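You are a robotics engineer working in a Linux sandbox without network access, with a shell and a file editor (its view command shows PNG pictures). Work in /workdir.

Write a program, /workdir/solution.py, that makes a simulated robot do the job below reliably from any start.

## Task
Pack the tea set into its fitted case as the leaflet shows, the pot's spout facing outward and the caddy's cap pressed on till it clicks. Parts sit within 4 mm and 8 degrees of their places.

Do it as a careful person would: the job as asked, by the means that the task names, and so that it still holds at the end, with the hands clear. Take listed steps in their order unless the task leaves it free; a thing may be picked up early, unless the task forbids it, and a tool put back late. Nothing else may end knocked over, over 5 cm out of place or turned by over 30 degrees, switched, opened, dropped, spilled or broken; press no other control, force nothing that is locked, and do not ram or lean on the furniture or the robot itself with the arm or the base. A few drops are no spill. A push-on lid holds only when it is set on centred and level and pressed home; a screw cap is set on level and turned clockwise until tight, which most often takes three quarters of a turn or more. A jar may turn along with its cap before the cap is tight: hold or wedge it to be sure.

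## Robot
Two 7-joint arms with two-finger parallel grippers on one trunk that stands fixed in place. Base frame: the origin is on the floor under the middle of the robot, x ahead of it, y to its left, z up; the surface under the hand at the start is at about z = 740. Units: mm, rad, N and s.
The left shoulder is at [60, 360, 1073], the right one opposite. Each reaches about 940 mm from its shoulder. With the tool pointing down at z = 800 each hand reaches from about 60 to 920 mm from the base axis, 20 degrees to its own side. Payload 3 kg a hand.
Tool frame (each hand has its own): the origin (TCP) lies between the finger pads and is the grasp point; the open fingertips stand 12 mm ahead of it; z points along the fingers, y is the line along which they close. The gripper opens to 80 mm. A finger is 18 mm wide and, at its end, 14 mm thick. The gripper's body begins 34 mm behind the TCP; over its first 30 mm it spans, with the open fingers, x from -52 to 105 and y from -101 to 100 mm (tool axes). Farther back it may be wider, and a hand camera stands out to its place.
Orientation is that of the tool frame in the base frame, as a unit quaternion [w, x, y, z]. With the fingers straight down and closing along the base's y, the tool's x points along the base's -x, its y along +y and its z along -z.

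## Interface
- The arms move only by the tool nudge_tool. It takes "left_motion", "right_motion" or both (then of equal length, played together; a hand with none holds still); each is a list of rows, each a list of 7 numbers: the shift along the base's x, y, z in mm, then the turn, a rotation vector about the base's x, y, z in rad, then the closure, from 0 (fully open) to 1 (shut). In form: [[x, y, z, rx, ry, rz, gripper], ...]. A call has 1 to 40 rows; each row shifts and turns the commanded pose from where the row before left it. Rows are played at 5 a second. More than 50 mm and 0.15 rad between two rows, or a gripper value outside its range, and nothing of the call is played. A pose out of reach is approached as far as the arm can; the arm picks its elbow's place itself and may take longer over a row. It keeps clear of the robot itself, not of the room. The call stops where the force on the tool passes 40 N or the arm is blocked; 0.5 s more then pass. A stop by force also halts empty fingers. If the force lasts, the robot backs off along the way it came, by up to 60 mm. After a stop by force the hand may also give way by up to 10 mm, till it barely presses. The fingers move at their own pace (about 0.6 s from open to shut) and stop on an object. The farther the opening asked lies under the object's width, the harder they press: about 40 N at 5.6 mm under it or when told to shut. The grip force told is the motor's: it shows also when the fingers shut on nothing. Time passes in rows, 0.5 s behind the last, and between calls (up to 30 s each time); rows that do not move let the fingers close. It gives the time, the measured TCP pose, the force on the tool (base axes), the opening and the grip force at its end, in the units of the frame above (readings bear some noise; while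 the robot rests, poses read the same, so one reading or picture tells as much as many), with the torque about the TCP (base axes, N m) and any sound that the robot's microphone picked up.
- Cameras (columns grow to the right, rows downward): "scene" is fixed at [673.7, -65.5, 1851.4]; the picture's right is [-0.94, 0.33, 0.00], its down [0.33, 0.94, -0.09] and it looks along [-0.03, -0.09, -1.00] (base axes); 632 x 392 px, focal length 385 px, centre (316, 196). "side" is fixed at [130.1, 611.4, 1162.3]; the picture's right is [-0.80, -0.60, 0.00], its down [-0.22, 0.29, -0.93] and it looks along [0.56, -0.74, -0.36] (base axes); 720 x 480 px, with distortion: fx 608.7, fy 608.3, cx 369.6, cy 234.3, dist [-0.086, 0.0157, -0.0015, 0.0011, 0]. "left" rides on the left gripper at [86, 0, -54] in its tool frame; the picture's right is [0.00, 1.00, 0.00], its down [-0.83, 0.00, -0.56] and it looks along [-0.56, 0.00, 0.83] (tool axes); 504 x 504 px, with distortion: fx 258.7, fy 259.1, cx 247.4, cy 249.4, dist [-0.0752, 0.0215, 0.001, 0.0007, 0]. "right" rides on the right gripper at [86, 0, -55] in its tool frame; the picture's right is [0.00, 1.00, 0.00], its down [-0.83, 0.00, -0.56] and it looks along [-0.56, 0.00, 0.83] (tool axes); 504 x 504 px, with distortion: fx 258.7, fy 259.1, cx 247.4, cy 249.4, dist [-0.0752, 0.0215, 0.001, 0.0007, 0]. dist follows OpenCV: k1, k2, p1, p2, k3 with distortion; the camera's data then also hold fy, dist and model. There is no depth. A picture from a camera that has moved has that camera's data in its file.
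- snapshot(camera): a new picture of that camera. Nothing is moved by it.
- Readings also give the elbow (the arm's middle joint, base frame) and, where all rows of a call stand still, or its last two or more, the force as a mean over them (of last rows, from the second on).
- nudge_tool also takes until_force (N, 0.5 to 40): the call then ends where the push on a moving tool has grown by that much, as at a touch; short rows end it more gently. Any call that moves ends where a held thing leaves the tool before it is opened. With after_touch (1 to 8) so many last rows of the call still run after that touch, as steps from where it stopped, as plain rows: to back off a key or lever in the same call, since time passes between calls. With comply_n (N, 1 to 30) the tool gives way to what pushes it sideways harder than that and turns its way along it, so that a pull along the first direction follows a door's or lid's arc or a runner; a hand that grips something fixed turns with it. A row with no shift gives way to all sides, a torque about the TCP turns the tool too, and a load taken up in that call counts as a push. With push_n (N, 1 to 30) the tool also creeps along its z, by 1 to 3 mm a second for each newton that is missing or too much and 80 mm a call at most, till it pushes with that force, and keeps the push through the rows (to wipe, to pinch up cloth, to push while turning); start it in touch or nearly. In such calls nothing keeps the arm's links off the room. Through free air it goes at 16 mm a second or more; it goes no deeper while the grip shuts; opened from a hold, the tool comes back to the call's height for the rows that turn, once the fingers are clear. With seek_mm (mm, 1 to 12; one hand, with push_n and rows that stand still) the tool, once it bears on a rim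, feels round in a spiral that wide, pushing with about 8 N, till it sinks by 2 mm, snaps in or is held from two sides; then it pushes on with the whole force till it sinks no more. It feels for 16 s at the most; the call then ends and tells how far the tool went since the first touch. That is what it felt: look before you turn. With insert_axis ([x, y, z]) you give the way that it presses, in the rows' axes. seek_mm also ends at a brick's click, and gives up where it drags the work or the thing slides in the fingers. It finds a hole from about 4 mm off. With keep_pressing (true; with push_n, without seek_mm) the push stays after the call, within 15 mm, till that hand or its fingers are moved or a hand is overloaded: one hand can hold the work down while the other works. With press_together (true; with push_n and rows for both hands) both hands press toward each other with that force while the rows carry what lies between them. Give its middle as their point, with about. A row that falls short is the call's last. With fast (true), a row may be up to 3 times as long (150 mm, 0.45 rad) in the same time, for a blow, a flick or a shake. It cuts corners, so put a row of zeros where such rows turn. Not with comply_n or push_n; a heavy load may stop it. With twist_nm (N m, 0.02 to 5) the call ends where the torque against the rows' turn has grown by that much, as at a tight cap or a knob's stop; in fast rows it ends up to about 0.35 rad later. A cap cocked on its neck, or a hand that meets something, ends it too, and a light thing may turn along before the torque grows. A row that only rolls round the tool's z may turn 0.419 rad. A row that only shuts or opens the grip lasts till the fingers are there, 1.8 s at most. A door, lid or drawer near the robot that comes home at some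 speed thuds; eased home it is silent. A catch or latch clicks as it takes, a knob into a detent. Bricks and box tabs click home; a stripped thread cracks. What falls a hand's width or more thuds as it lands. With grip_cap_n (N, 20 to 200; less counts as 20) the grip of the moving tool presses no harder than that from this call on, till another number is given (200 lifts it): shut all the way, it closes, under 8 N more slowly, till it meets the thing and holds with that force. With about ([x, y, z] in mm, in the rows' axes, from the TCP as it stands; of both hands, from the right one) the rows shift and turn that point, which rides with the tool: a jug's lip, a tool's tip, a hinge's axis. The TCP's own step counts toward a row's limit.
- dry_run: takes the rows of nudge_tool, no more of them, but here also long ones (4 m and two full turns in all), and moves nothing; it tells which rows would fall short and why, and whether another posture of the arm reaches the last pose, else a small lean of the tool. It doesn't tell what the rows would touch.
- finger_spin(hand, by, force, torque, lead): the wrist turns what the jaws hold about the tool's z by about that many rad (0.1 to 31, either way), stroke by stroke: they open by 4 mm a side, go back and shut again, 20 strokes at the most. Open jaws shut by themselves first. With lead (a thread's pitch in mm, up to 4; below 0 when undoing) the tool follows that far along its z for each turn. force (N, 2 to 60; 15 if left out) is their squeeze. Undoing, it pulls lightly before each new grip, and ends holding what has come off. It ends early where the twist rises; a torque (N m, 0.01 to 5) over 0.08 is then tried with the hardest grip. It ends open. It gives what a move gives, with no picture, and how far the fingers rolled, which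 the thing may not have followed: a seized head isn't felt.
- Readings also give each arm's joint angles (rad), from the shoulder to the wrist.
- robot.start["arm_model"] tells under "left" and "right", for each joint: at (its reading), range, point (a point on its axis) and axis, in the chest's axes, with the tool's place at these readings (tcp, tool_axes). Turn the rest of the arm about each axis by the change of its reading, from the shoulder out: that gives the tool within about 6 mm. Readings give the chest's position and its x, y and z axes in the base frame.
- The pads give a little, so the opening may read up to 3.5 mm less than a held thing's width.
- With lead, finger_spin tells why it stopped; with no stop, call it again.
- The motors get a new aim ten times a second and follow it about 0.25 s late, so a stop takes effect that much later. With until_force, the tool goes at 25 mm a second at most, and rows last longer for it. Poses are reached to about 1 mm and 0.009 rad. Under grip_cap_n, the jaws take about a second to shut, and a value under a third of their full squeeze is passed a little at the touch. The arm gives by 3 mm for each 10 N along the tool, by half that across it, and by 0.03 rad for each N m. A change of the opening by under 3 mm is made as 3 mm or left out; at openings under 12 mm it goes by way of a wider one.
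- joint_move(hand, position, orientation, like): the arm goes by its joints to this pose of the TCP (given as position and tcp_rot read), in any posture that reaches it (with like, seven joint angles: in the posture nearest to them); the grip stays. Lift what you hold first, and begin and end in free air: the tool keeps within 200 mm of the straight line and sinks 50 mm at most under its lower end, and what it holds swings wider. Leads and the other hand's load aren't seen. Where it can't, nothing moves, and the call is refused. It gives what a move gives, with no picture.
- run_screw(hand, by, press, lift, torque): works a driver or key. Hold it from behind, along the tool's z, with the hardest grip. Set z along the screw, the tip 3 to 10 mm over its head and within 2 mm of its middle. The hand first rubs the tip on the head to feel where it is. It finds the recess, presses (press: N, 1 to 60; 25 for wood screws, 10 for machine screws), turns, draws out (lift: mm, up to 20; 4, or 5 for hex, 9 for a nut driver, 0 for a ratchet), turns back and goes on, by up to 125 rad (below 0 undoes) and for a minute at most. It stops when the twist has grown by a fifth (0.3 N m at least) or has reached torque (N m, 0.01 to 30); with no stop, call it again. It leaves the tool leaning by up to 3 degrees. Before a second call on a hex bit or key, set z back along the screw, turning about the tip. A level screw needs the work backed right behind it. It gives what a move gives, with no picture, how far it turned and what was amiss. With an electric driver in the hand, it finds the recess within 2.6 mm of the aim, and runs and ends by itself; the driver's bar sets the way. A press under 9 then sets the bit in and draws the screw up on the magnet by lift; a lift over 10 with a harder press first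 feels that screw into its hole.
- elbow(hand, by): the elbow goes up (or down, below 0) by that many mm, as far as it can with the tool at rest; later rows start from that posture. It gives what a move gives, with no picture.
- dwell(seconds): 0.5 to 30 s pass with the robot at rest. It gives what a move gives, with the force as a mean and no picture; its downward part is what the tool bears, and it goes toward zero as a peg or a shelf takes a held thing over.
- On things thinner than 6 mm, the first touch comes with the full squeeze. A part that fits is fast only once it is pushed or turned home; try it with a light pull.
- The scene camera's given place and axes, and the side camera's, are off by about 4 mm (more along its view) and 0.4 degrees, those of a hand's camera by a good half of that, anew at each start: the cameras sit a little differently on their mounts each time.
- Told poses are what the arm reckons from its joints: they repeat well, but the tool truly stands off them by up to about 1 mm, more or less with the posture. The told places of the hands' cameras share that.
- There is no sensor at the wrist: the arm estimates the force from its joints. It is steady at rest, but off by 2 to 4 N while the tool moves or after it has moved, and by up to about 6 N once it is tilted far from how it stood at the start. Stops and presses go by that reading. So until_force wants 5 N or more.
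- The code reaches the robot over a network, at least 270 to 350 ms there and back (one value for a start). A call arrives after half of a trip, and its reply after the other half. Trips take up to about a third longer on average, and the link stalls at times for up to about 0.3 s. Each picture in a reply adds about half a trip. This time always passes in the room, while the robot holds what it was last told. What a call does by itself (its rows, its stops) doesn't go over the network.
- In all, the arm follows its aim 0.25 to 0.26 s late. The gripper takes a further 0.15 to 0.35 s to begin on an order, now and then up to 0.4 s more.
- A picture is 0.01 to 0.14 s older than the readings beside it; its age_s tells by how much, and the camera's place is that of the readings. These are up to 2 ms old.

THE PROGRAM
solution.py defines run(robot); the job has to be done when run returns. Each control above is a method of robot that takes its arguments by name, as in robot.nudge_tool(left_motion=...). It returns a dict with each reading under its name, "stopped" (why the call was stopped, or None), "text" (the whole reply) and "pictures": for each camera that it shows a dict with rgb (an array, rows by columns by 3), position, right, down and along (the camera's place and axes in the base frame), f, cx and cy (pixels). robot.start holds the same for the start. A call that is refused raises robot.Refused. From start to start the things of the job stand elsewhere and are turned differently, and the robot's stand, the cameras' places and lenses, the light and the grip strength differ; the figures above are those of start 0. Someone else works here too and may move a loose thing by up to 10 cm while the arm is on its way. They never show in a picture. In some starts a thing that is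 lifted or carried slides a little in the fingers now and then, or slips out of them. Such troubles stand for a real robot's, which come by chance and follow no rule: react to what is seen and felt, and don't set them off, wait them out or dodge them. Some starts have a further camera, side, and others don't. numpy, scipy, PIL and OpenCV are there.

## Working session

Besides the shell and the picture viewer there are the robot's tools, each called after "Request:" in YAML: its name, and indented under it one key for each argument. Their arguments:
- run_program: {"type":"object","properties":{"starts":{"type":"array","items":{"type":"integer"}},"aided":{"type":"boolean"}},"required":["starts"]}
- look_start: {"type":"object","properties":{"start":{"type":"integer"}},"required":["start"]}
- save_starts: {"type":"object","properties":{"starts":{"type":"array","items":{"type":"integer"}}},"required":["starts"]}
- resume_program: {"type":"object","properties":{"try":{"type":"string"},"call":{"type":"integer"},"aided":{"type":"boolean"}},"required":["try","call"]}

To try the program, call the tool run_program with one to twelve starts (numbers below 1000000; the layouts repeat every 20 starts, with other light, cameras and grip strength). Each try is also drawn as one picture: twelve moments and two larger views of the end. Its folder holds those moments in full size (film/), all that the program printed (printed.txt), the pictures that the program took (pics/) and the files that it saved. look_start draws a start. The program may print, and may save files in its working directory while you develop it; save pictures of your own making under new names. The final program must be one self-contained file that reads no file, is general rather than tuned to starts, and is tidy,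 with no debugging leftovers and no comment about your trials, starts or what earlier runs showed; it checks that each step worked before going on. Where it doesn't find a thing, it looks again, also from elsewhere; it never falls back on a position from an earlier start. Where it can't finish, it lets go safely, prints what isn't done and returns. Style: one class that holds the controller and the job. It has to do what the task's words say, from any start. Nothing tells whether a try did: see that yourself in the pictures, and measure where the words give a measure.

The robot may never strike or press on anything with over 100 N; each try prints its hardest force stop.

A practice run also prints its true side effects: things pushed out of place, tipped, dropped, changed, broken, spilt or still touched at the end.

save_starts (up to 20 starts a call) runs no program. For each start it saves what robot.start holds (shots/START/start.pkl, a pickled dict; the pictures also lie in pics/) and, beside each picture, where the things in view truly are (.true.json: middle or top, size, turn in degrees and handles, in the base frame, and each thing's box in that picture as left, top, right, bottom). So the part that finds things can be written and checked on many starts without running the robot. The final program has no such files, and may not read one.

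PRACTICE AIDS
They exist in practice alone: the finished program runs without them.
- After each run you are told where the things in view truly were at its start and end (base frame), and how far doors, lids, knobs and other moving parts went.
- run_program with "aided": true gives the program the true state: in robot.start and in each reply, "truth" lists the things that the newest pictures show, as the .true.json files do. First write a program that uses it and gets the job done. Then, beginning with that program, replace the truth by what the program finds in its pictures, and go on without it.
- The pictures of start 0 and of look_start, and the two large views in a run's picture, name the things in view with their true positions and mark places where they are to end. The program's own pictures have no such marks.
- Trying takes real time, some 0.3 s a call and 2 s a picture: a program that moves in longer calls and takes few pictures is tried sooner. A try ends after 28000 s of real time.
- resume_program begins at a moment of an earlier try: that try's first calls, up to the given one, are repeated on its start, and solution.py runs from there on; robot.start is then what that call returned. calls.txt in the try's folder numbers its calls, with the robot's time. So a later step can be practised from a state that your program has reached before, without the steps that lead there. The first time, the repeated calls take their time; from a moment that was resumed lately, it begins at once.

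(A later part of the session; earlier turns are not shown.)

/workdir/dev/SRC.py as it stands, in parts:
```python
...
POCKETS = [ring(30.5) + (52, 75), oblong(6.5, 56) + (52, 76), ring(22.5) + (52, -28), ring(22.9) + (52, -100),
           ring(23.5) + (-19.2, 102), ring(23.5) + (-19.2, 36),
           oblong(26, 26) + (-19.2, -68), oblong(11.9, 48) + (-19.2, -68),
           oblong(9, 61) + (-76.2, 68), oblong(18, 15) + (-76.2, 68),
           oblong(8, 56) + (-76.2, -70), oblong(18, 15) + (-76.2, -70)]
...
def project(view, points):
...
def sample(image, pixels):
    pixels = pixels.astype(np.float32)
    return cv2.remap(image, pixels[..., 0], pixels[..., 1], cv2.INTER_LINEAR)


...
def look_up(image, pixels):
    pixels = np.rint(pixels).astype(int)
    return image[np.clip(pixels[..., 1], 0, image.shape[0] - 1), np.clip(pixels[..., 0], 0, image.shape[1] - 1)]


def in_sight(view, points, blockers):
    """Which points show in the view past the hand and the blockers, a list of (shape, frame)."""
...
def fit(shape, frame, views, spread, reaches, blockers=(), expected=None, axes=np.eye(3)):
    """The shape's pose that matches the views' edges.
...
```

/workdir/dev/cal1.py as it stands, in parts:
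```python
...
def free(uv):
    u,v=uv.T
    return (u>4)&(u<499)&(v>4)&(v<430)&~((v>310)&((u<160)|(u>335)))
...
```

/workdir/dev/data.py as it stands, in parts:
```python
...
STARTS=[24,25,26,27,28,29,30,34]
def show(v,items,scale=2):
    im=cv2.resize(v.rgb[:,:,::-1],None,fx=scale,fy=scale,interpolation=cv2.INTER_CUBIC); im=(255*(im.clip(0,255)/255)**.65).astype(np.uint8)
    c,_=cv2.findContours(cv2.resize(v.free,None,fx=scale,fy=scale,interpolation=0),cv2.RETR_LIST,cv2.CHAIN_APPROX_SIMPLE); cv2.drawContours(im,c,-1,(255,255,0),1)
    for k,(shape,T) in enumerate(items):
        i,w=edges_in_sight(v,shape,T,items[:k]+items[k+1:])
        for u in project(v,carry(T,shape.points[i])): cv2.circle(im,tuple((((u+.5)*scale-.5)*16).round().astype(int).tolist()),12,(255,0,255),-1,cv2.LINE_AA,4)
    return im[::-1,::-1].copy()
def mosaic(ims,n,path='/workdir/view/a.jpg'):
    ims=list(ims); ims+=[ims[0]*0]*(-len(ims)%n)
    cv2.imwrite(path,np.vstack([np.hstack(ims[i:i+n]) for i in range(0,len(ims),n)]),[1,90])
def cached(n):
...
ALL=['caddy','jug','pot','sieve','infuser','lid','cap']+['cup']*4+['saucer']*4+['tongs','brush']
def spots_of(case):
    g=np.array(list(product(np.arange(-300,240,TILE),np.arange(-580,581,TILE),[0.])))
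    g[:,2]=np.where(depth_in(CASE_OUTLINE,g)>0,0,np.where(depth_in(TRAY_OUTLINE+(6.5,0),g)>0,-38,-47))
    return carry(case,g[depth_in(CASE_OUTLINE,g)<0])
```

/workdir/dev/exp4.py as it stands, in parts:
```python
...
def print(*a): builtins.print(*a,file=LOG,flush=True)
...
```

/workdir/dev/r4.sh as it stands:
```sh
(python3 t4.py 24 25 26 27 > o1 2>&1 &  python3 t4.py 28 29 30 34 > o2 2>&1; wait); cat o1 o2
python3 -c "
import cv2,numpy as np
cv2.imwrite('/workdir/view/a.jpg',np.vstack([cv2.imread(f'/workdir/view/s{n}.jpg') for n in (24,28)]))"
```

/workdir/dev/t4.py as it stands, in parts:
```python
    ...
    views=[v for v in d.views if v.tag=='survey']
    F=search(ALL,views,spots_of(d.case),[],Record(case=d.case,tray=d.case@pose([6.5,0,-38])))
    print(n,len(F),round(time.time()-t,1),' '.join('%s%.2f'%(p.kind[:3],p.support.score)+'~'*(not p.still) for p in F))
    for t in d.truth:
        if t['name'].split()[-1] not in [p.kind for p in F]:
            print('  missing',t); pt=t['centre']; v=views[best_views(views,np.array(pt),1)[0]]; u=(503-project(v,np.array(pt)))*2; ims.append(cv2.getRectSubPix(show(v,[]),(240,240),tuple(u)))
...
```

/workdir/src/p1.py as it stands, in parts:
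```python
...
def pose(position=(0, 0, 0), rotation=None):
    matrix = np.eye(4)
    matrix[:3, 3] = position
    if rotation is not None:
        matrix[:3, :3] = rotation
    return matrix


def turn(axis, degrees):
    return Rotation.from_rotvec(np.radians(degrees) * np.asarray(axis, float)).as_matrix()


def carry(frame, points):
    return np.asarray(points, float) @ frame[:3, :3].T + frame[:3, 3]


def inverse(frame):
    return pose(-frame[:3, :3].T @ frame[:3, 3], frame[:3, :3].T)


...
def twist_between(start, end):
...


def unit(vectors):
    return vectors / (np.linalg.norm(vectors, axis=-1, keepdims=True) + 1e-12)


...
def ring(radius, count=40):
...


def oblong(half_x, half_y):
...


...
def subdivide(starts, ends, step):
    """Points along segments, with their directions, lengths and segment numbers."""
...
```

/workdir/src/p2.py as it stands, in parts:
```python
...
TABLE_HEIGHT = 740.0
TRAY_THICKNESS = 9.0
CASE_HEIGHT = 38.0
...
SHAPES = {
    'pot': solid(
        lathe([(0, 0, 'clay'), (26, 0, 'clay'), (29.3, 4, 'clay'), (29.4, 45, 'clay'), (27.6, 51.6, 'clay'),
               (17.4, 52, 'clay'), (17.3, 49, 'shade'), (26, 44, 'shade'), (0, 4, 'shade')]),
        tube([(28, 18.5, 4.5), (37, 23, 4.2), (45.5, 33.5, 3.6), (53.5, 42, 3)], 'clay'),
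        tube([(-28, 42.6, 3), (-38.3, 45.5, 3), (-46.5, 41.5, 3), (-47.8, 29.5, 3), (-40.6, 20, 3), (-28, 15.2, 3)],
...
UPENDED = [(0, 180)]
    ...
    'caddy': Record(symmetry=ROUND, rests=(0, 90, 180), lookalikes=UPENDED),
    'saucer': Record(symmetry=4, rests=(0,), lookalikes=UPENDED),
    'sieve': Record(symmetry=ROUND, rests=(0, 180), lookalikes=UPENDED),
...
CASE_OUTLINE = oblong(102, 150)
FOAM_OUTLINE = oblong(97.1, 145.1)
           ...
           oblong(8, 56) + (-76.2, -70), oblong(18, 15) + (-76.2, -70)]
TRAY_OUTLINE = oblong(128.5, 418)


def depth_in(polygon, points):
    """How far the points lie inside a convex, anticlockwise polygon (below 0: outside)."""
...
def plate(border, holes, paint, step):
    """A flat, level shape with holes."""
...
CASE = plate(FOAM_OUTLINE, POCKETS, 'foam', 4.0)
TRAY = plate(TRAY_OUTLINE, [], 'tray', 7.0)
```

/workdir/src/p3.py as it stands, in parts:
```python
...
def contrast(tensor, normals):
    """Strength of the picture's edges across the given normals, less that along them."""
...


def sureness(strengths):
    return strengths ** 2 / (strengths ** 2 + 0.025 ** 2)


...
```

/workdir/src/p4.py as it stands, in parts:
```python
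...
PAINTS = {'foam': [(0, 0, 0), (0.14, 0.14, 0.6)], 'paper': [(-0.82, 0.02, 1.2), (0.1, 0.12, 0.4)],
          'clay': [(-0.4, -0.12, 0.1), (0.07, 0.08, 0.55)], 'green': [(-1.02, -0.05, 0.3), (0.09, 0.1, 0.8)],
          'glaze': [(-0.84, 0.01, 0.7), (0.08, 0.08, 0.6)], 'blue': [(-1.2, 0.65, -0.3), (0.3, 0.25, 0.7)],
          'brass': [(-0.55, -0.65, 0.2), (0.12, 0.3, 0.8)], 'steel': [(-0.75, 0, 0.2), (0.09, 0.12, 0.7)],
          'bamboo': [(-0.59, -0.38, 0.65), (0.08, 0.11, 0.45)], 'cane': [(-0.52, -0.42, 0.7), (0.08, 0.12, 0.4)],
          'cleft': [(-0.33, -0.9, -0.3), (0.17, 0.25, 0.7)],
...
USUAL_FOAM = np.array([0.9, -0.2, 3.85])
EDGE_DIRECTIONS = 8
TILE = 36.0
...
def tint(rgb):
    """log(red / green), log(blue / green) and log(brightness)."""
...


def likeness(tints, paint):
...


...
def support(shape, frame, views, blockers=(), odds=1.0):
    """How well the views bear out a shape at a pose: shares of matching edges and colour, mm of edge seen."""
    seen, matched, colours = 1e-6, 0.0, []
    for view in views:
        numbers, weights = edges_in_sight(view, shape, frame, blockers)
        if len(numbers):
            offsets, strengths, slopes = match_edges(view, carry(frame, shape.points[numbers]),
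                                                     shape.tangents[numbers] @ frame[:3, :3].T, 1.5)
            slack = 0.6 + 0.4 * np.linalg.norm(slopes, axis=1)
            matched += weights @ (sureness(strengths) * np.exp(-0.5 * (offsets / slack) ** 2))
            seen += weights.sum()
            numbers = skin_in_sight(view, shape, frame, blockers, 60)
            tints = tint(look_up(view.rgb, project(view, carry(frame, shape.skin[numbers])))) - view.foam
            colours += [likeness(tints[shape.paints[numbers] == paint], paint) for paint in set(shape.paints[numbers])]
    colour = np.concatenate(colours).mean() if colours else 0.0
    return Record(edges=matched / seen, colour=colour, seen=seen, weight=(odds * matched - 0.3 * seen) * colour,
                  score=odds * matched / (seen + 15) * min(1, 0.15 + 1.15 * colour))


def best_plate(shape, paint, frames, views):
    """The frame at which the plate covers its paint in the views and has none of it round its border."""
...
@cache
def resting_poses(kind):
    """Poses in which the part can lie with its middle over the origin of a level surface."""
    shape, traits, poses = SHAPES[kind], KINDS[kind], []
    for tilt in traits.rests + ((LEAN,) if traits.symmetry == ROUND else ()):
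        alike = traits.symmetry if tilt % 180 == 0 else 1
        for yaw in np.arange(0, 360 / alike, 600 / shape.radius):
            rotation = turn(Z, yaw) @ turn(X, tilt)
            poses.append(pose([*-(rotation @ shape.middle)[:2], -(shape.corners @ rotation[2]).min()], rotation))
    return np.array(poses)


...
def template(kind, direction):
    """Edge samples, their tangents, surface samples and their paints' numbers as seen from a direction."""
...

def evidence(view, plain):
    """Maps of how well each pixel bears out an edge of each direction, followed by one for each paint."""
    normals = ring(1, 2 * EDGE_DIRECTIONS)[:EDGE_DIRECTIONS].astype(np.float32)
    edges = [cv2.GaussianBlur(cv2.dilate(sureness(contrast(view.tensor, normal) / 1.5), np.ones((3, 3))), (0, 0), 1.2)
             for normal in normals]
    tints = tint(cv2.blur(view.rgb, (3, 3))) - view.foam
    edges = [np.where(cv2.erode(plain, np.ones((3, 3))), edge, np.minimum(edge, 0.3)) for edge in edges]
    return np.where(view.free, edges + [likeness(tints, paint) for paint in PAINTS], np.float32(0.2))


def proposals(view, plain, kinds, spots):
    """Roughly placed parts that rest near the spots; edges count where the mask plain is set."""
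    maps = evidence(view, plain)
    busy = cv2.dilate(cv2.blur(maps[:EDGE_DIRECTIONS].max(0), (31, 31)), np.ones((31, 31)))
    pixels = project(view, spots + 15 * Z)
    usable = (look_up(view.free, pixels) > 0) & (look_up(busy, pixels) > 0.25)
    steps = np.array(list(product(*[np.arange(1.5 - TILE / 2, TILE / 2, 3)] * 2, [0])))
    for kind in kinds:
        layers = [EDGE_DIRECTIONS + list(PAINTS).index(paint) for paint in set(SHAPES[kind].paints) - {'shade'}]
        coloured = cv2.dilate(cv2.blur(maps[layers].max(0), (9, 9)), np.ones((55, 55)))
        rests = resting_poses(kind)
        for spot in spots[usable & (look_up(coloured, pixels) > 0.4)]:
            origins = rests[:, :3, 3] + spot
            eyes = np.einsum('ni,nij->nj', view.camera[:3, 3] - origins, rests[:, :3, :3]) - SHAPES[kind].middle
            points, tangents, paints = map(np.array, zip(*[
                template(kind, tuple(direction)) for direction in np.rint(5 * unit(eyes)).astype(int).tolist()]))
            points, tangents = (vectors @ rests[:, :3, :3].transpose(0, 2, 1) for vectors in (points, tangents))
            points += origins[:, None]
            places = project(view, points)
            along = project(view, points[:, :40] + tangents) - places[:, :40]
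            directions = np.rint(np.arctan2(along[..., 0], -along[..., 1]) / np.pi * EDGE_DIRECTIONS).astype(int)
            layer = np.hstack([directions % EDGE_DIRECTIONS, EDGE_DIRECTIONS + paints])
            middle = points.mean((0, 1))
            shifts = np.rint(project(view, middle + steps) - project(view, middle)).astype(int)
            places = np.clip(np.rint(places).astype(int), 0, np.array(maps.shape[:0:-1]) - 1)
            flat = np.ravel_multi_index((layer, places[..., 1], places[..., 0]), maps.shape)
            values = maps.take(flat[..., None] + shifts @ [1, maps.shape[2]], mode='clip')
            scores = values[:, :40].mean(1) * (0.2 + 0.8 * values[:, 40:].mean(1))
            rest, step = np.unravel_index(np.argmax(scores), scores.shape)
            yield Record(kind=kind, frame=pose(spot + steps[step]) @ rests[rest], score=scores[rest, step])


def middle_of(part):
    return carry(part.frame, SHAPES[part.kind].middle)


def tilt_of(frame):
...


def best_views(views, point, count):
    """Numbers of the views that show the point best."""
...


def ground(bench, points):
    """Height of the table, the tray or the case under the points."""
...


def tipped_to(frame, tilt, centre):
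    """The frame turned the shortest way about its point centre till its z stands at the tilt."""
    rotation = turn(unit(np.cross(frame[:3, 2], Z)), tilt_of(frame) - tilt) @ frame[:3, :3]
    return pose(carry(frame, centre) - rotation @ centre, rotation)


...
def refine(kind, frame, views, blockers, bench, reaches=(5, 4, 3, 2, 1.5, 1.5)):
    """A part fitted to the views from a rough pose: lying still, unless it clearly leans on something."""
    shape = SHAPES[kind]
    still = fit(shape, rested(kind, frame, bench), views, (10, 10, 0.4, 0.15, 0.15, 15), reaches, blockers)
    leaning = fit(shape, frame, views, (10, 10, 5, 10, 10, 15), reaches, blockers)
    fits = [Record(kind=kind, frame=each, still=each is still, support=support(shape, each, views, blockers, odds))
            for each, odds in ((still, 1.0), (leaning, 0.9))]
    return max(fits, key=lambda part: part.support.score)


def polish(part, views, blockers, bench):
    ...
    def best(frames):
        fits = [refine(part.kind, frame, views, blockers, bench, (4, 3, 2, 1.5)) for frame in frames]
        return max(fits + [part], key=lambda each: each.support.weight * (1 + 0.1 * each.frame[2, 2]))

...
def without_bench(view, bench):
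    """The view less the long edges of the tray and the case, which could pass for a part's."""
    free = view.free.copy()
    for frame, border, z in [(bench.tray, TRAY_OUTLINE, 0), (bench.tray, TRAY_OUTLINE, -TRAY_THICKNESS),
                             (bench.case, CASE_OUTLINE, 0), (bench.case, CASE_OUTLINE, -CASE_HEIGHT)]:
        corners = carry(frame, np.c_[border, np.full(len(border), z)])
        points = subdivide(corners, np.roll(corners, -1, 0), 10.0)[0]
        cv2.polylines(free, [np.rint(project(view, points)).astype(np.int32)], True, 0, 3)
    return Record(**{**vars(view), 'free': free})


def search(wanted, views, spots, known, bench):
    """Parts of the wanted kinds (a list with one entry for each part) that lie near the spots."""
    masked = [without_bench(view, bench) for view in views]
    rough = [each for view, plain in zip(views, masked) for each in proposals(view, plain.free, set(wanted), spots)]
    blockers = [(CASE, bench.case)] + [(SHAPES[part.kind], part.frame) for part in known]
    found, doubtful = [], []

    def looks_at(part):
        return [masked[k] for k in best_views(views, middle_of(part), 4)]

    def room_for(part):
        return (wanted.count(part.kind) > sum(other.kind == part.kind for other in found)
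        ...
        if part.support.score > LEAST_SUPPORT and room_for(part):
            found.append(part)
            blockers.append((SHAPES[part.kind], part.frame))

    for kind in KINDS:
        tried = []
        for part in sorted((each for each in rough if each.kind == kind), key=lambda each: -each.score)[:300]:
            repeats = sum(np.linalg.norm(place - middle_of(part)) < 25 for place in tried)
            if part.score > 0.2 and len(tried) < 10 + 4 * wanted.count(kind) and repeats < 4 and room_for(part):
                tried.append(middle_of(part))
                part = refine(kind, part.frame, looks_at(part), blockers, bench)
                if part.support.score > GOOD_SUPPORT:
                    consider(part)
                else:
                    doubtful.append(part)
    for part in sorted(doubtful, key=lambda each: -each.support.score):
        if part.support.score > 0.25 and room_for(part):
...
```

View /workdir/view/a.jpg

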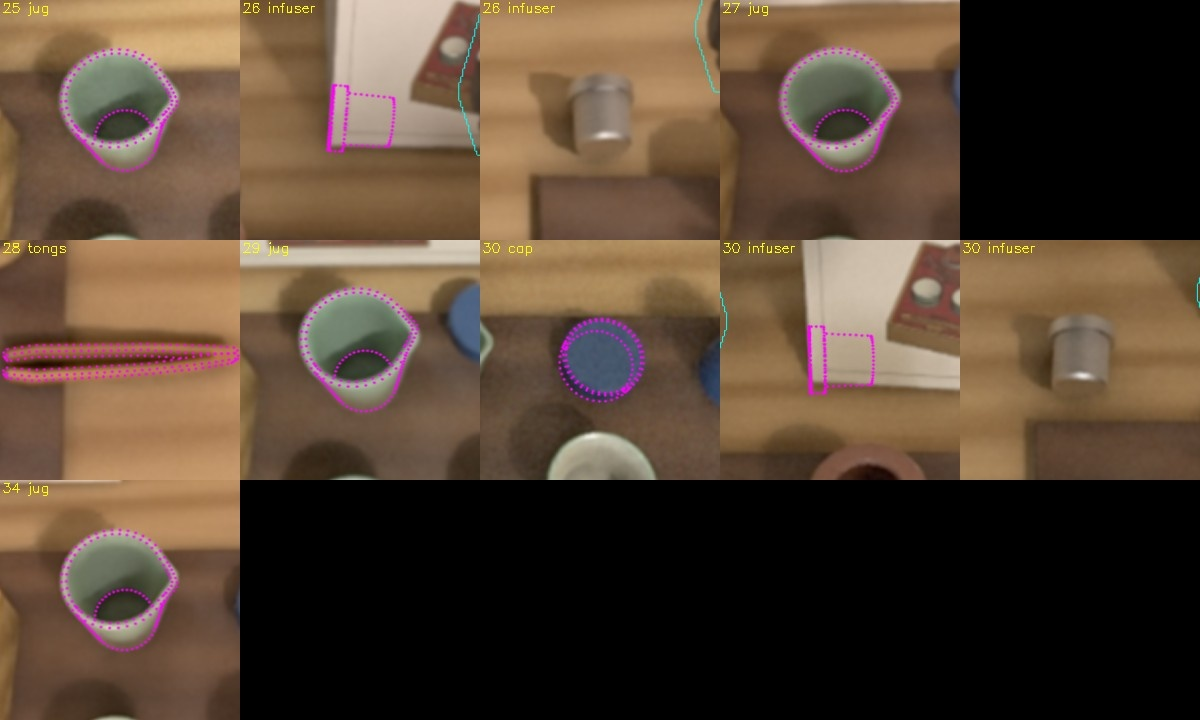

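```bash
cd /workdir; python3 - <<'E'
p='/workdir/src/p2.py'; s=open(p).read()
s=s.replace("TRAY = plate(TRAY_OUTLINE, [], 'tray', 7.0)\n","TRAY = plate(TRAY_OUTLINE, [], 'tray', 7.0)\nLEAFLET = plate(LEAFLET_OUTLINE, [], 'paper', 10.0)\n")
s=s.replace("TRAY_OUTLINE = oblong(128.5, 418)\n","TRAY_OUTLINE = oblong(128.5, 418)\nLEAFLET_OUTLINE = oblong(155, 210)\nLEAFLET_SLOPE = 60\n")
open(p,'w').write(s)
p='/workdir/src/p4.py'; s=open(p).read()
s=s.replace("'steel': [(-0.75, 0, 0.2), (0.09, 0.12, 0.7)]","'steel': [(-0.74, 0, 0.3), (0.1, 0.16, 0.7)]")
s=s.replace("each.support.weight * (1 + 0.1 * each.frame[2, 2])","each.support.score * (1 + 0.06 * each.frame[2, 2])")
s=s.replace("seen=seen, weight=(odds * matched - 0.3 * seen) * colour,\n                  score","seen=seen,\n                  score")
s=s.replace("@cache\ndef resting_poses",'''def spot_case(view):
    """The case's rough pose, or None where the view shows too little foam."""
    height = TABLE_HEIGHT + TRAY_THICKNESS + CASE_HEIGHT
    points = np.array(list(product(np.arange(250, 1000, 5), np.arange(-600, 600, 5), [height])))
    foam = look_up(likeness(tint(view.rgb) - view.foam, 'foam') * view.free, project(view, points)) > 0.5
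    if foam.sum() < 500:
        return None
    case = pose(np.median(points[foam], 0))
    for shift, yaw in ((12, 8), (3, 2)):
        steps = np.arange(-4, 5)
        case = best_plate(CASE, 'foam', [case @ pose((x, y, 0), turn(Z, a))
                                         for x, y, a in product(shift * steps, shift * steps, yaw * steps)], [view])
    return fit(CASE, case, [view], (20, 20, 3, 0.3, 0.3, 5), (6, 6, 4, 3, 2, 2))


def find_bench(case, views):
    """The case with the tray under it and the leaflet behind it."""
    tray = fit(TRAY, case @ pose((6.5, 0, -CASE_HEIGHT)), views, (20, 20, 0.1, 0.01, 0.01, 3), (10, 8, 6, 4, 2, 2),
               [(CASE, case)])
    slope = pose(rotation=turn(Y, -LEAFLET_SLOPE)) @ pose(LEAFLET_OUTLINE[0, 0] * X)
    feet = [case @ pose((x, y, -CASE_HEIGHT - TRAY_THICKNESS), turn(Z, yaw))
            for x, y, yaw in product(range(130, 260, 10), range(-180, 181, 15), range(-12, 13, 4))]
    leaflet = best_plate(LEAFLET, 'paper', [foot @ slope for foot in feet], views)
    return Record(case=case, tray=tray, leaflet=fit(LEAFLET, leaflet, views, (10, 10, 3, 1, 1, 4), (10, 8, 6, 4, 2, 2)))


@cache
def resting_poses''')
s=s.replace("""(bench.case, CASE_OUTLINE, 0), (bench.case, CASE_OUTLINE, -CASE_HEIGHT)]:""","""(bench.case, CASE_OUTLINE, 0), (bench.case, CASE_OUTLINE, -CASE_HEIGHT),
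                             (bench.leaflet, LEAFLET_OUTLINE, 0)]:""")
s=s.replace("the long edges of the tray and the case,","the long edges of the tray, the case and the leaflet,")
s=s.replace("def tipped_to(",'''def spots_round(bench, centre, reach):
    """Points on the bench, a tile apart, within a reach (along x and y) of a centre and clear of the leaflet."""
    spots = np.array(list(product(*[middle + np.arange(-half, half + 1, TILE) for middle, half in zip(centre, reach)], [0])))
    spots[:, 2] = ground(bench, spots)
    on_leaflet = carry(inverse(bench.leaflet), spots)
    return spots[(on_leaflet[:, 2] > 10) | (np.abs(on_leaflet[:, 1]) > LEAFLET_OUTLINE[0, 1] + 20)]


def tipped_to(''')
open(p,'w').write(s)
p='/workdir/dev/t4.py'; s=open(p).read()
s=s.replace("F=search(ALL,views,spots_of(d.case),[],Record(case=d.case,tray=d.case@pose([6.5,0,-38])))","bench=find_bench(d.case,d.views); F=search(ALL,views,spots_round(bench,d.case[:2,3]-[30,0],(270,580)),[],bench)")
open(p,'w').write(s)
E
cd dev; cat > t7.py <<'E'
from data import *
ims=[]
for n in STARTS:
    d=cached(n); t=time.time(); v=d.views[0]; f=v.foam; v.foam=np.float32(USUAL_FOAM)
    c=spot_case(v); v.foam=f
    b=find_bench(d.case,d.views); L=inverse(d.case)@b.leaflet
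    print(n,f,twist_between(d.case,c)*[1,1,1,57,57,57],'tray',twist_between(d.case,b.tray)[[0,1,5]]*[1,1,57],'leaf foot',carry(L,[-155,0,0]),'%.1f'%tilt_of(L),'%.2f'%support(LEAFLET,b.leaflet,d.views).edges,'%.2f'%support(CASE,c,[v]).score,round(time.time()-t,1))
    if n in (24,27,30): ims+=[show(d.views[i],[(LEAFLET,b.leaflet),(TRAY,b.tray),(CASE,c)],1)[:380,50:450] for i in (0,2)]
mosaic(ims[::2]+ims[1::2],3,'/workdir/view/b.jpg')
E
python3 t7.py; sh r4.sh
```

```text
24 [ 0.92 -0.16  3.89] [-1.09  0.29 -1.05 -0.15  0.14 -0.03] tray [ 6.25  0.11 -0.06] leaf foot [179.5   -6.67 -42.33] 59.6 0.77 0.88 1.1
25 [ 0.94 -0.25  3.84] [ 0.06 -0.48 -0.81  0.07  0.13  0.08] tray [6.25 0.46 0.01] leaf foot [209.18 -16.19 -41.49] 59.6 0.81 0.83 1.0
26 [ 0.93 -0.15  4.  ] [ 0.71  0.21 -0.48 -0.16  0.15 -0.11] tray [6.84 0.15 0.06] leaf foot [206.79 -11.16 -41.61] 59.3 0.83 0.85 1.1
27 [ 1.02 -0.24  3.77] [ 0.44 -0.59  0.61 -0.09 -0.04  0.11] tray [ 7.1  -1.43 -0.02] leaf foot [182.61 -66.32 -41.4 ] 59.9 0.76 0.80 1.0
28 [ 1.   -0.22  3.77] [ 0.86 -1.67  0.39  0.08  0.24 -0.06] tray [ 7.16 -0.99  0.11] leaf foot [178.99 -36.7  -42.1 ] 59.5 0.75 0.72 1.0
29 [ 0.87 -0.18  4.06] [-1.58 -1.91  0.51 -0.09  0.28 -0.39] tray [ 5.08 -1.74 -0.24] leaf foot [169.9  -94.3  -41.39] 59.5 0.69 0.80 1.1
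30 [ 0.91 -0.21  3.62] [-0.56 -0.49 -0.54  0.07  0.04  0.1 ] tray [ 6.54 -0.4   0.03] leaf foot [176.22  76.93 -41.82] 59.7 0.85 0.86 1.1
34 [ 1.   -0.22  3.88] [-0.58 -0.53 -0.77 -0.1   0.11 -0.12] tray [ 6.21 -0.16 -0.22] leaf foot [187.27  10.79 -42.24] 58.9 0.76 0.88 1.1
24 17 23.8 cup0.74 cup0.76 cup0.74 cup0.73 jug0.77 lid0.82 pot0.69 cap0.81 cad0.73~ sau0.82 sau0.75 sau0.78 sau0.70 sie0.83 bru0.76 inf0.62 ton0.69
25 17 26.1 cup0.74 cup0.68 cup0.75 cup0.68 jug0.71 lid0.83 pot0.64 cap0.80 cad0.68~ sau0.79 sau0.81 sau0.76 sau0.77 bru0.66 ton0.73 sie0.60~ inf0.59
26 16 29.5 cup0.68 cup0.71 cup0.70 cup0.74 jug0.77 lid0.83 cap0.81 cad0.76 sau0.79 sau0.71 sau0.72 sau0.75 sie0.71 bru0.76 ton0.69~ pot0.57
  missing {'name': 'steel infuser', 'centre': [743.0, 282.0, 759.0], 'size': [41.0, 41.0, 38.0], 'yaw': -123.0, 'tilt': 82, 'foot_top_z': [732.0, 785.0]}
  tongs    [ 52.38 482.8   43.27] tilt 106/0 yaw -90 e0.78 c0.82 s0.69
27 17 23.7 cup0.64 cup0.68 cup0.68 cup0.63 jug0.71 lid0.77 cap0.77 cad0.73 sau0.71 sau0.74~ sau0.62 sie0.73 bru0.67 ton0.65 pot0.62 sau0.73~ inf0.43
  saucer   [-0.22 -0.61 -0.05] tilt 178/0 yaw 0 e0.84 c0.95 s0.74
  saucer   [-0.56 -0.74  0.69] tilt 177/0 yaw 0 e0.82 c0.98 s0.73
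28 17 28.0 cup0.65 cup0.64 cup0.64 cup0.67 jug0.67 lid0.78 cap0.79 cad0.66 sau0.67 sau0.71~ sau0.68 sau0.67 sie0.72 bru0.75 ton0.72~ pot0.56 inf0.54
  saucer   [-1.33  0.48  1.9 ] tilt 179/0 yaw -0 e0.81 c0.96 s0.71
  tongs    [ 30.96 605.75  52.95] tilt 107/6 yaw 87 e0.81 c0.90 s0.72
29 17 23.2 cup0.65 cup0.66 cup0.69 cup0.62 jug0.73 lid0.83 cap0.81 cad0.67~ sau0.72 sau0.76 sau0.73 sau0.67 sie0.76 bru0.74 ton0.71 pot0.58 inf0.54
30 16 20.4 cup0.74 cup0.75 cup0.74 cup0.75 jug0.79 lid0.82 pot0.67 cap0.75 cad0.80 sau0.79 sau0.73 sau0.80 sau0.71~ sie0.72 bru0.83 ton0.79
  missing {'name': 'steel infuser', 'centre': [746.0, 442.0, 759.0], 'size': [41.0, 41.0, 38.0], 'yaw': 88.0, 'tilt': 82, 'foot_top_z': [731.0, 787.0]}
34 17 18.5 cup0.75 cup0.75 cup0.72 cup0.77 jug0.81 lid0.83 pot0.68 cap0.81 cad0.81 sau0.81 sau0.74 sau0.72 sau0.77 sie0.76 bru0.78 inf0.67 ton0.78
```

View /workdir/view/b.jpg

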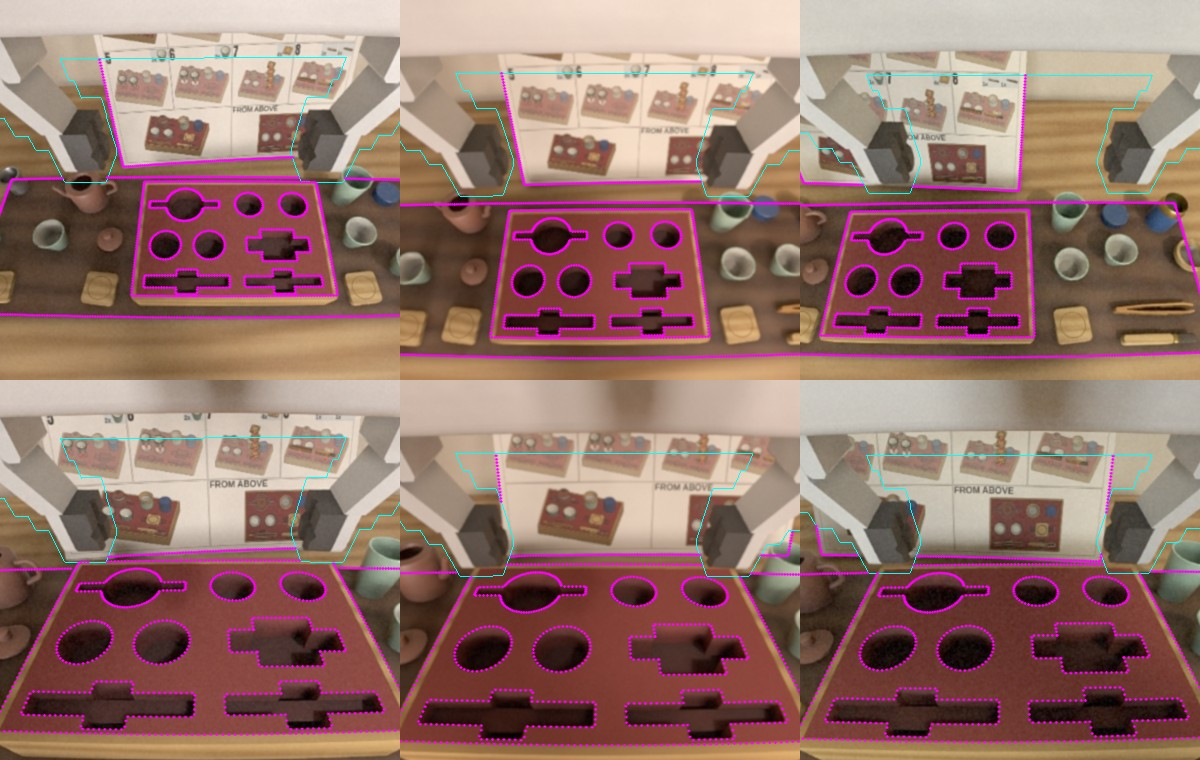

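```bash
cd /workdir; python3 - <<'E'
p='/workdir/src/p2.py'; s=open(p).read()
s=s.replace("rests=(0,), lookalikes=UPENDED","rests=(0,), lookalikes=[]")
open(p,'w').write(s)
p='/workdir/src/p4.py'; s=open(p).read()
s=s.replace("""                             (bench.leaflet, LEAFLET_OUTLINE, 0)]:""","""                             (bench.case, FOAM_OUTLINE, 0), (bench.leaflet, LEAFLET_OUTLINE, 0)]:""")
s=s.replace("""    fits = [Record(kind=kind, frame=each, still""","""    corners = carry(leaning, shape.corners)
    afloat = abs(np.min(corners[:, 2] - ground(bench, corners))) > 4
    fits = [Record(kind=kind, frame=each, still""").replace("(leaning, 0.9))]","(leaning, 0.7 if afloat else 0.9))]")
open(p,'w').write(s)
E
cd dev; cat > t6.py <<'E'
from data import *
ims=[]
for n,k in((26,'infuser'),(30,'infuser'),(27,'infuser')):
    d=cached(n); t=[t for t in d.truth if k in t['name']][0]; c=np.array(t['centre']); bench=find_bench(d.case,d.views)
    views=[v for v in d.views if v.tag=='survey']; views=[views[i] for i in best_views(views,c,4)]
    spots=spots_round(bench,d.case[:2,3]-[30,0],(270,580)); best=[]
    for v in views:
        P=sorted(proposals(v,without_bench(v,bench).free,{k},spots),key=lambda e:-e.score)
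        D=[int(np.linalg.norm(middle_of(p)-c)) for p in P]
        print(n,project(v,c),[(round(float(p.score),2),x) for p,x in list(zip(P,D))[:14]])
        for p,x in zip(P,D):
            if x<15: q=refine(k,p.frame,views,[],bench); best.append(q); print('   %.2f -> e%.2f c%.2f s%.2f'%(p.score,q.support.edges,q.support.colour,q.support.score),middle_of(q)-c,round(tilt_of(q.frame)))
    if best:
      q=max(best,key=lambda q:q.support.score)
      ims+=[cv2.getRectSubPix(show(v,[(SHAPES[k],q.frame)],4),(280,280),tuple((503-project(v,c))*4)) for v in views]
mosaic(ims,4)
E
python3 t6.py
```

```text
26 [209.4 302. ] [(0.78, 193), (0.68, 186), (0.52, 194), (0.51, 5), (0.41, 181), (0.41, 213), (0.4, 18), (0.4, 22), (0.35, 25), (0.34, 202), (0.32, 159), (0.32, 11), (0.28, 164), (0.26, 271)]
   0.51 -> e0.30 c0.74 s0.29 [-0.88 -0.76  1.41] 0
   0.32 -> e0.19 c0.82 s0.19 [ 7.54 -5.66  1.11] 82
26 [373.13 301.45] [(0.72, 198), (0.68, 185), (0.41, 15), (0.39, 11), (0.38, 191), (0.37, 180), (0.35, 28), (0.32, 159), (0.3, 213), (0.24, 156), (0.24, 26), (0.21, 398), (0.21, 149), (0.2, 191)]
   0.39 -> e0.24 c0.73 s0.24 [-1.66 -3.27  1.31] 0
26 [213.81 364.13] [(0.77, 193), (0.61, 186), (0.57, 5), (0.52, 200), (0.51, 203), (0.47, 23), (0.46, 186), (0.45, 25), (0.44, 25), (0.37, 181), (0.37, 17), (0.31, 170), (0.29, 171), (0.29, 277)]
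   0.57 -> e0.33 c0.81 s0.33 [ 5.39 -1.2   1.44] 180
26 [219.07 410.24] [(0.59, 8), (0.57, 21), (0.54, 25), (0.43, 22), (0.36, 17), (0.31, 171), (0.27, 181), (0.27, 25), (0.26, 179), (0.26, 173), (0.23, 258), (0.23, 138), (0.23, 142), (0.22, 59)]
   0.59 -> e0.26 c0.84 s0.23 [-0.12 -1.24  0.39] 13
30 [216.2  300.02] [(0.76, 198), (0.67, 177), (0.67, 193), (0.63, 165), (0.58, 6), (0.49, 14), (0.48, 201), (0.44, 169), (0.44, 220), (0.43, 166), (0.42, 187), (0.35, 227), (0.35, 271), (0.34, 210)]
   0.58 -> e0.31 c0.66 s0.28 [-0.91  0.55  1.3 ] 0
   0.49 -> e0.20 c0.81 s0.20 [13.63 -1.03  1.28] 180
30 [375.54 297.77] [(0.68, 204), (0.66, 191), (0.63, 172), (0.54, 166), (0.5, 169), (0.47, 166), (0.38, 192), (0.34, 187), (0.34, 256), (0.33, 283), (0.32, 13), (0.29, 289), (0.29, 291), (0.28, 283)]
   0.32 -> e0.17 c0.64 s0.15 [-5.74 -4.03  1.21] 0
30 [218.24 359.44] [(0.73, 200), (0.68, 171), (0.65, 193), (0.59, 8), (0.56, 165), (0.52, 208), (0.52, 211), (0.52, 14), (0.46, 193), (0.45, 166), (0.45, 169), (0.43, 28), (0.37, 187), (0.31, 160)]
   0.59 -> e0.26 c0.65 s0.23 [-7.43  1.34  1.27] 0
   0.52 -> e0.23 c0.85 s0.22 [13.52 -2.29  0.98] 82
30 [223.12 406.41] [(0.63, 168), (0.49, 165), (0.35, 172), (0.34, 136), (0.3, 130), (0.27, 16), (0.26, 157), (0.25, 333), (0.24, 316), (0.24, 169), (0.24, 130), (0.23, 28), (0.23, 324), (0.23, 309)]
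27 [268.04 253.82] [(0.79, 196), (0.74, 122), (0.74, 135), (0.73, 131), (0.73, 193), (0.71, 129), (0.53, 186), (0.51, 1), (0.49, 11), (0.47, 223), (0.45, 182), (0.43, 6), (0.41, 218), (0.4, 217)]
   0.51 -> e0.43 c0.78 s0.42 [ 0.24 -0.57 -0.15] 82
   0.49 -> e0.40 c0.68 s0.33 [ -1.35 -10.15   0.8 ] 89
   0.43 -> e0.33 c0.70 s0.31 [ 5.24 -0.58  0.06] 82
   0.35 -> e0.31 c0.64 s0.24 [  5.15 -10.12  -0.72] 89
27 [265.02 324.22] [(0.75, 197), (0.73, 123), (0.72, 129), (0.63, 195), (0.61, 131), (0.6, 133), (0.56, 217), (0.53, 214), (0.51, 191), (0.45, 12), (0.4, 9), (0.39, 182), (0.36, 11), (0.32, 16)]
   0.45 -> e0.21 c0.72 s0.21 [-10.69  -1.29   0.1 ] 0
   0.40 -> e0.24 c0.68 s0.22 [9.62 2.19 0.25] 82
   0.36 -> e0.40 c0.68 s0.33 [ -1.35 -10.15   0.8 ] 89
27 [263.54 377.85] [(0.68, 124), (0.65, 126), (0.57, 133), (0.57, 131), (0.47, 12), (0.44, 6), (0.42, 101), (0.38, 115), (0.36, 32), (0.34, 23), (0.31, 45), (0.29, 12), (0.24, 104), (0.22, 254)]
   0.47 -> e0.21 c0.72 s0.20 [-10.84  -1.37   0.1 ] 0
   0.44 -> e0.33 c0.71 s0.31 [ 4.84 -0.98 -0.04] 82
   0.29 -> e0.31 c0.64 s0.24 [  5.15 -10.12  -0.72] 89
27 [437.85 255.58] [(0.72, 202), (0.69, 198), (0.64, 126), (0.64, 131), (0.61, 129), (0.57, 133), (0.51, 5), (0.47, 20), (0.46, 12), (0.42, 186), (0.37, 289), (0.35, 269), (0.35, 275), (0.35, 182)]
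   0.51 -> e0.21 c0.70 s0.20 [-3.68 -3.12  0.41] 0
   0.46 -> e0.19 c0.64 s0.17 [-4.77 -8.89  0.37] 0
```

View /workdir/view/a.jpg

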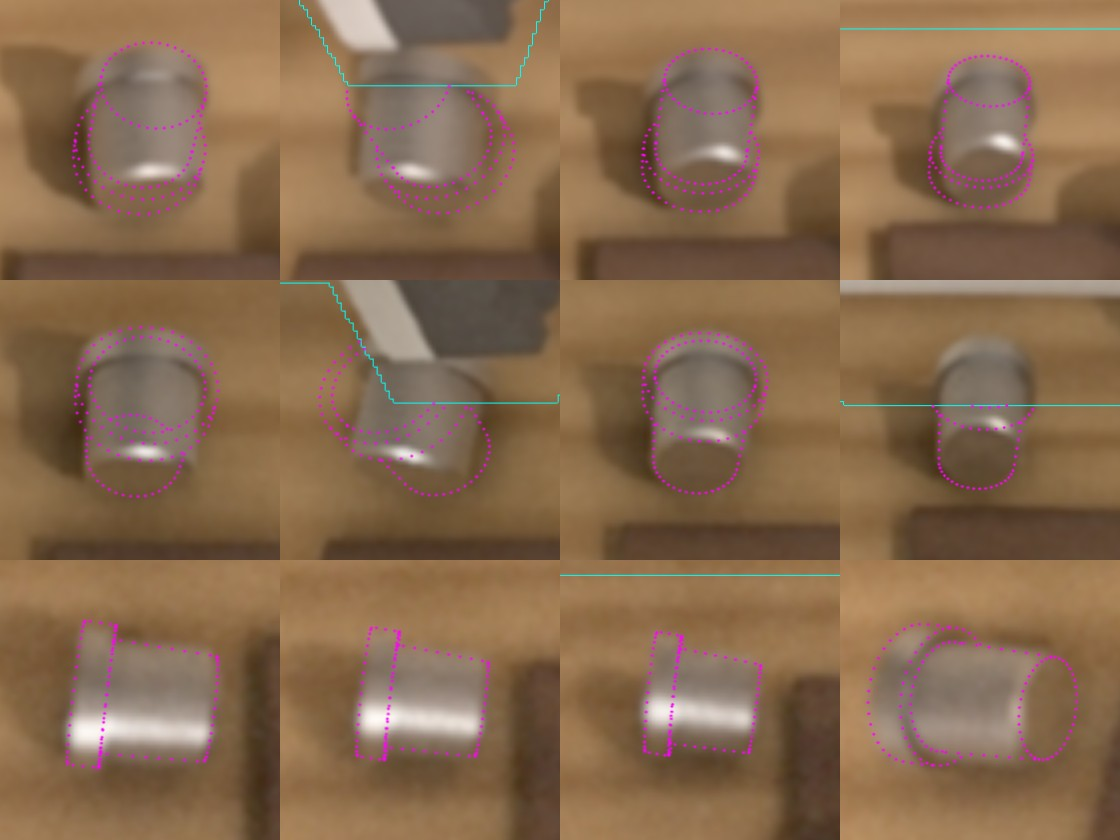

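```bash
cd /workdir; python3 - <<'E'
p='/workdir/src/p4.py'; s=open(p).read()
a=s.index("def evidence("); b=s.index("def middle_of(")
s=s[:a]+'''def evidence(view, plain):
    """Maps (0 to 255) of how well each pixel bears out an edge of each direction, and then each paint."""
    normals = ring(1, 2 * EDGE_DIRECTIONS)[:EDGE_DIRECTIONS].astype(np.float32)
    ceiling = np.where(cv2.erode(plain, np.ones((3, 3))), 1, 0.3).astype(np.float32)
    edges = [cv2.dilate(sureness(contrast(view.tensor, normal) / 1.5), np.ones((3, 3))) for normal in normals]
    edges = [np.minimum(cv2.GaussianBlur(edge, (0, 0), 1.2), ceiling) for edge in edges]
    tints = tint(cv2.blur(view.rgb, (3, 3))) - view.foam
    return (255 * np.where(view.free, edges + [likeness(tints, paint) for paint in PAINTS], 0.3)).astype(np.uint8)


def match_templates(view, maps, kind, frames, steps):
    """Scores of a kind of part in one view, for each of the frames shifted by each of the steps."""
    eyes = np.einsum('ni,nij->nj', view.camera[:3, 3] - frames[:, :3, 3], frames[:, :3, :3]) - SHAPES[kind].middle
    points, tangents, paints = map(np.array, zip(*[template(kind, tuple(direction))
                                                   for direction in np.rint(5 * unit(eyes)).astype(int).tolist()]))
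    points, tangents = (vectors @ frames[:, :3, :3].transpose(0, 2, 1) for vectors in (points, tangents))
    points += frames[:, None, :3, 3]
    pixels = project(view, points)
    along = project(view, points[:, :40] + tangents) - pixels[:, :40]
    directions = np.rint(np.arctan2(along[..., 0], -along[..., 1]) / np.pi * EDGE_DIRECTIONS).astype(int)
    layers = np.hstack([directions % EDGE_DIRECTIONS, EDGE_DIRECTIONS + paints])
    middle = points.mean((0, 1))
    shifts = np.rint(project(view, middle + steps) - project(view, middle)).astype(int) @ [1, maps.shape[2]]
    pixels = np.rint(pixels).astype(int)
    places = np.ravel_multi_index((layers, pixels[..., 1], pixels[..., 0]), maps.shape, mode='clip')
    values = maps.take(places[..., None] + shifts, mode='clip')
    return values[:, :40].mean(1) / 255 * (0.2 + 0.8 * values[:, 40:].mean(1) / 255)


def proposals(views, plain, kinds, spots, bench):
    """Roughly placed parts that rest near the spots; edges count where the views in plain are free."""
    maps = [evidence(view, other.free) for view, other in zip(views, plain)]
    pixels = [project(view, spots + 15 * Z) for view in views]
    chosen = [best_views(views, spot + 15 * Z, 3) for spot in spots]
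    grid = np.array(list(product(*[np.arange(1.5 - TILE / 2, TILE / 2, 3)] * 2, [0])))

    def peaks(layers, blur, window):
        """For each view, the strongest patch of the layers near each spot."""
        return np.array([look_up(cv2.dilate(cv2.blur(each[layers].max(0), (blur, blur)), np.ones((window, window))), at)
                         for each, at in zip(maps, pixels)]) / 255

    busy = peaks(slice(EDGE_DIRECTIONS), 31, 31)
    for kind in kinds:
        paints = set(SHAPES[kind].paints) - {'shade'}
        coloured = peaks([EDGE_DIRECTIONS + list(PAINTS).index(paint) for paint in paints], 9, 55)
        tilts, rests = resting_poses(kind)
        for number, (spot, seeing) in enumerate(zip(spots, chosen)):
            if seeing and busy[seeing, number].mean() > 0.3 and coloured[seeing, number].mean() > 0.45:
                steps = grid + (ground(bench, spot + grid) - spot[2])[:, None] * Z
                frames = pose(spot) @ rests
                scores = np.mean([match_templates(views[k], maps[k], kind, frames, steps) for k in seeing], 0)
                for tilt in set(tilts):
                    rest, step = np.unravel_index(np.argmax(scores * (tilts == tilt)[:, None]), scores.shape)
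                    yield Record(kind=kind, frame=pose(steps[step]) @ frames[rest], score=scores[rest, step])


'''+s[b:]
s=s.replace('"""Poses in which the part can lie with its middle over the origin of a level surface."""\n    shape, traits, poses = SHAPES[kind], KINDS[kind], []','"""Tilts and poses in which the part can lie with its middle over the origin of a level surface."""\n    shape, traits, tilts, poses = SHAPES[kind], KINDS[kind], [], []')
s=s.replace("    return np.array(poses)","            tilts.append(tilt)\n    return np.array(tilts), np.array(poses)")
s=s.replace("rough = [each for view, plain in zip(views, masked) for each in proposals(view, plain.free, set(wanted), spots)]","rough = list(proposals(views, masked, set(wanted), spots, bench))")
s=s.replace("part.score > 0.2 and","part.score > 0.25 and")
open(p,'w').write(s)
p='/workdir/src/p3.py'; s=open(p).read()
s=s.replace("0.025 ** 2","0.018 ** 2")
open(p,'w').write(s)
p='/workdir/dev/t4.py'; s=open(p).read()
s=s.replace("    for t in d.truth:\n","    G=search(list(KINDS),views,spots_round(bench,d.case[:2,3]-[30,0],(270,580)),F,bench); print('   extra',[(p.kind,round(float(p.support.score),2),carry(inverse(d.case),middle_of(p)).round().tolist(),round(tilt_of(p.frame))) for p in G])\n    for t in d.truth:\n",1)
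open(p,'w').write(s)
E
cd dev; sh r4.sh
```

```text
24 17 17.3 cup0.75 cup0.75 cup0.77 cup0.74 jug0.79 lid0.84 pot0.71 cap0.82 cad0.74~ sau0.72 sau0.84 sau0.77 sau0.81 sie0.84 bru0.78 inf0.65 ton0.71
   extra [('brush', 0.56, [-51.0, -150.0, 8.0], 0), ('tongs', 0.38, [182.0, -158.0, -39.0], 0)]
25 17 17.1 cup0.74 cup0.69 cup0.69 cup0.76 jug0.73 lid0.84 pot0.66 cap0.80 cad0.69~ sau0.81 sau0.82 sau0.79 sau0.79 sie0.62~ bru0.68 ton0.73 inf0.61
   extra [('tongs', 0.62, [-1.0, -153.0, 13.0], 106), ('brush', 0.36, [198.0, 299.0, -39.0], 0)]
26 17 20.3 cup0.69 cup0.71 cup0.72 cup0.76 jug0.78 lid0.84 cap0.82 cad0.77 sau0.75 sau0.81 sau0.78 sau0.75 sie0.73 bru0.78 ton0.73 pot0.60 inf0.56
   extra [('tongs', 0.6, [-61.0, -154.0, 19.0], 69), ('brush', 0.42, [198.0, 346.0, -39.0], 0)]
27 17 19.7 cup0.65 cup0.68 cup0.69 cup0.64 jug0.72 lid0.79 cap0.78 cad0.74 sau0.64 sau0.67 sau0.74 sau0.65 sie0.75 bru0.68 ton0.66 pot0.64 inf0.46
   extra [('brush', 0.55, [-39.0, -151.0, 7.0], 0), ('tongs', 0.42, [74.0, 433.0, -41.0], 91)]
28 17 25.1 cup0.65 cup0.66 cup0.65 cup0.68 jug0.68 lid0.79 cap0.80 cad0.66 sau0.66 sau0.71 sau0.70 sau0.71 sie0.74 bru0.77 pot0.60 inf0.57 ton0.49
   extra [('brush', 0.61, [-44.0, 150.0, 7.0], 0), ('tongs', 0.57, [-58.0, -155.0, 18.0], 68)]
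  tongs    [ 2.07  1.91 -3.95] tilt 0/6 yaw -2 e0.50 c0.74 s0.49
29 17 19.9 cup0.70 cup0.65 cup0.67 cup0.63 jug0.75 lid0.85 cap0.82 cad0.68~ sau0.74 sau0.78 sau0.76 sau0.69 sie0.78 bru0.76 ton0.74 pot0.61 inf0.56
   extra [('tongs', 0.68, [-57.0, -154.0, 14.0], 74), ('infuser', 0.37, [8.0, 407.0, -21.0], 90), ('brush', 0.35, [163.0, -524.0, -39.0], 0)]
30 17 18.5 cup0.75 cup0.75 cup0.76 cup0.76 jug0.81 lid0.83 pot0.69 cap0.76 cad0.81 sau0.81 sau0.76 sau0.82 sau0.73~ sie0.74 bru0.84 ton0.79 inf0.59
   extra [('tongs', 0.62, [11.0, -153.0, 12.0], 106), ('brush', 0.44, [199.0, 350.0, -39.0], 0)]
34 17 14.8 cup0.75 cup0.76 cup0.72 cup0.79 jug0.82 lid0.84 pot0.70 cap0.82 cad0.81 sau0.75 sau0.83 sau0.76 sau0.79 sie0.78 bru0.79 inf0.69 ton0.79
   extra [('tongs', 0.63, [-46.0, -152.0, 8.0], 90), ('brush', 0.38, [-257.0, 585.0, -39.0], 0)]
```

```bash
cd /workdir/dev; cat > t8.py <<'E'
from data import *
names='pot slot jug caddy cup1 cup2 saucer relief tongs trel brush brel'.split()
ds=np.arange(3,40,.5); acc=np.zeros((len(POCKETS),len(ds))); cnt=acc+1e-9
for n in STARTS:
    d=cached(n)
    for v in d.views:
        if v.tag!='case': continue
        for i,p in enumerate(POCKETS):
            c=np.c_[p,np.zeros(len(p))]; pts,tan,_,_=subdivide(c,np.roll(c,-1,0),3.)
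            pts=pts+.05*np.cross(Z,tan)
            for j,dd in enumerate(ds):
                P=carry(d.case,pts-dd*Z); ok=in_sight(v,P,[(CASE,d.case)])
                if ok.any():
                    px=project(v,P[ok]); al=unit(project(v,P[ok]+tan[ok])-px); s=contrast(sample(v.tensor,px[None])[0],al[:,::-1]*[-1,1])
                    acc[i,j]+=np.minimum(s,.05).sum(); cnt[i,j]+=ok.sum()
for i,nm in enumerate(names):
    a=acc[i]/cnt[i]; pk=[j for j in range(1,len(ds)-1) if a[j]>a[j-1] and a[j]>=a[j+1]]
    print(nm,[(float(ds[j]),int(a[j]*1e4)) for j in sorted(pk,key=lambda j:-a[j])[:3]],int(np.median(a)*1e4))
E
time python3 t8.py
```

```text
pot [(15.0, 323), (13.0, 318), (26.5, 242)] 242
slot [(18.0, 124), (16.0, 122), (25.0, 102)] 98
jug [(27.0, 222), (37.5, 72), (35.5, 68)] 206
caddy [(27.0, 193), (35.5, 166)] 175
cup1 [(27.0, 334), (18.0, 297)] 305
cup2 [(27.0, 339)] 304
saucer [(27.5, 253), (15.0, 245), (5.0, 237)] 227
relief [(4.5, 213), (8.5, 212), (20.5, 168)] 153
tongs [(11.5, 413), (3.5, 370), (22.0, 250)] 251
trel [(8.0, 200), (3.5, 197), (10.5, 196)] 162
brush [(11.5, 395), (3.5, 362), (6.0, 358)] 241
brel [(8.5, 223), (11.0, 219), (3.5, 212)] 174
real	0m34.907s
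user	0m34.798s
sys	0m0.227s
```

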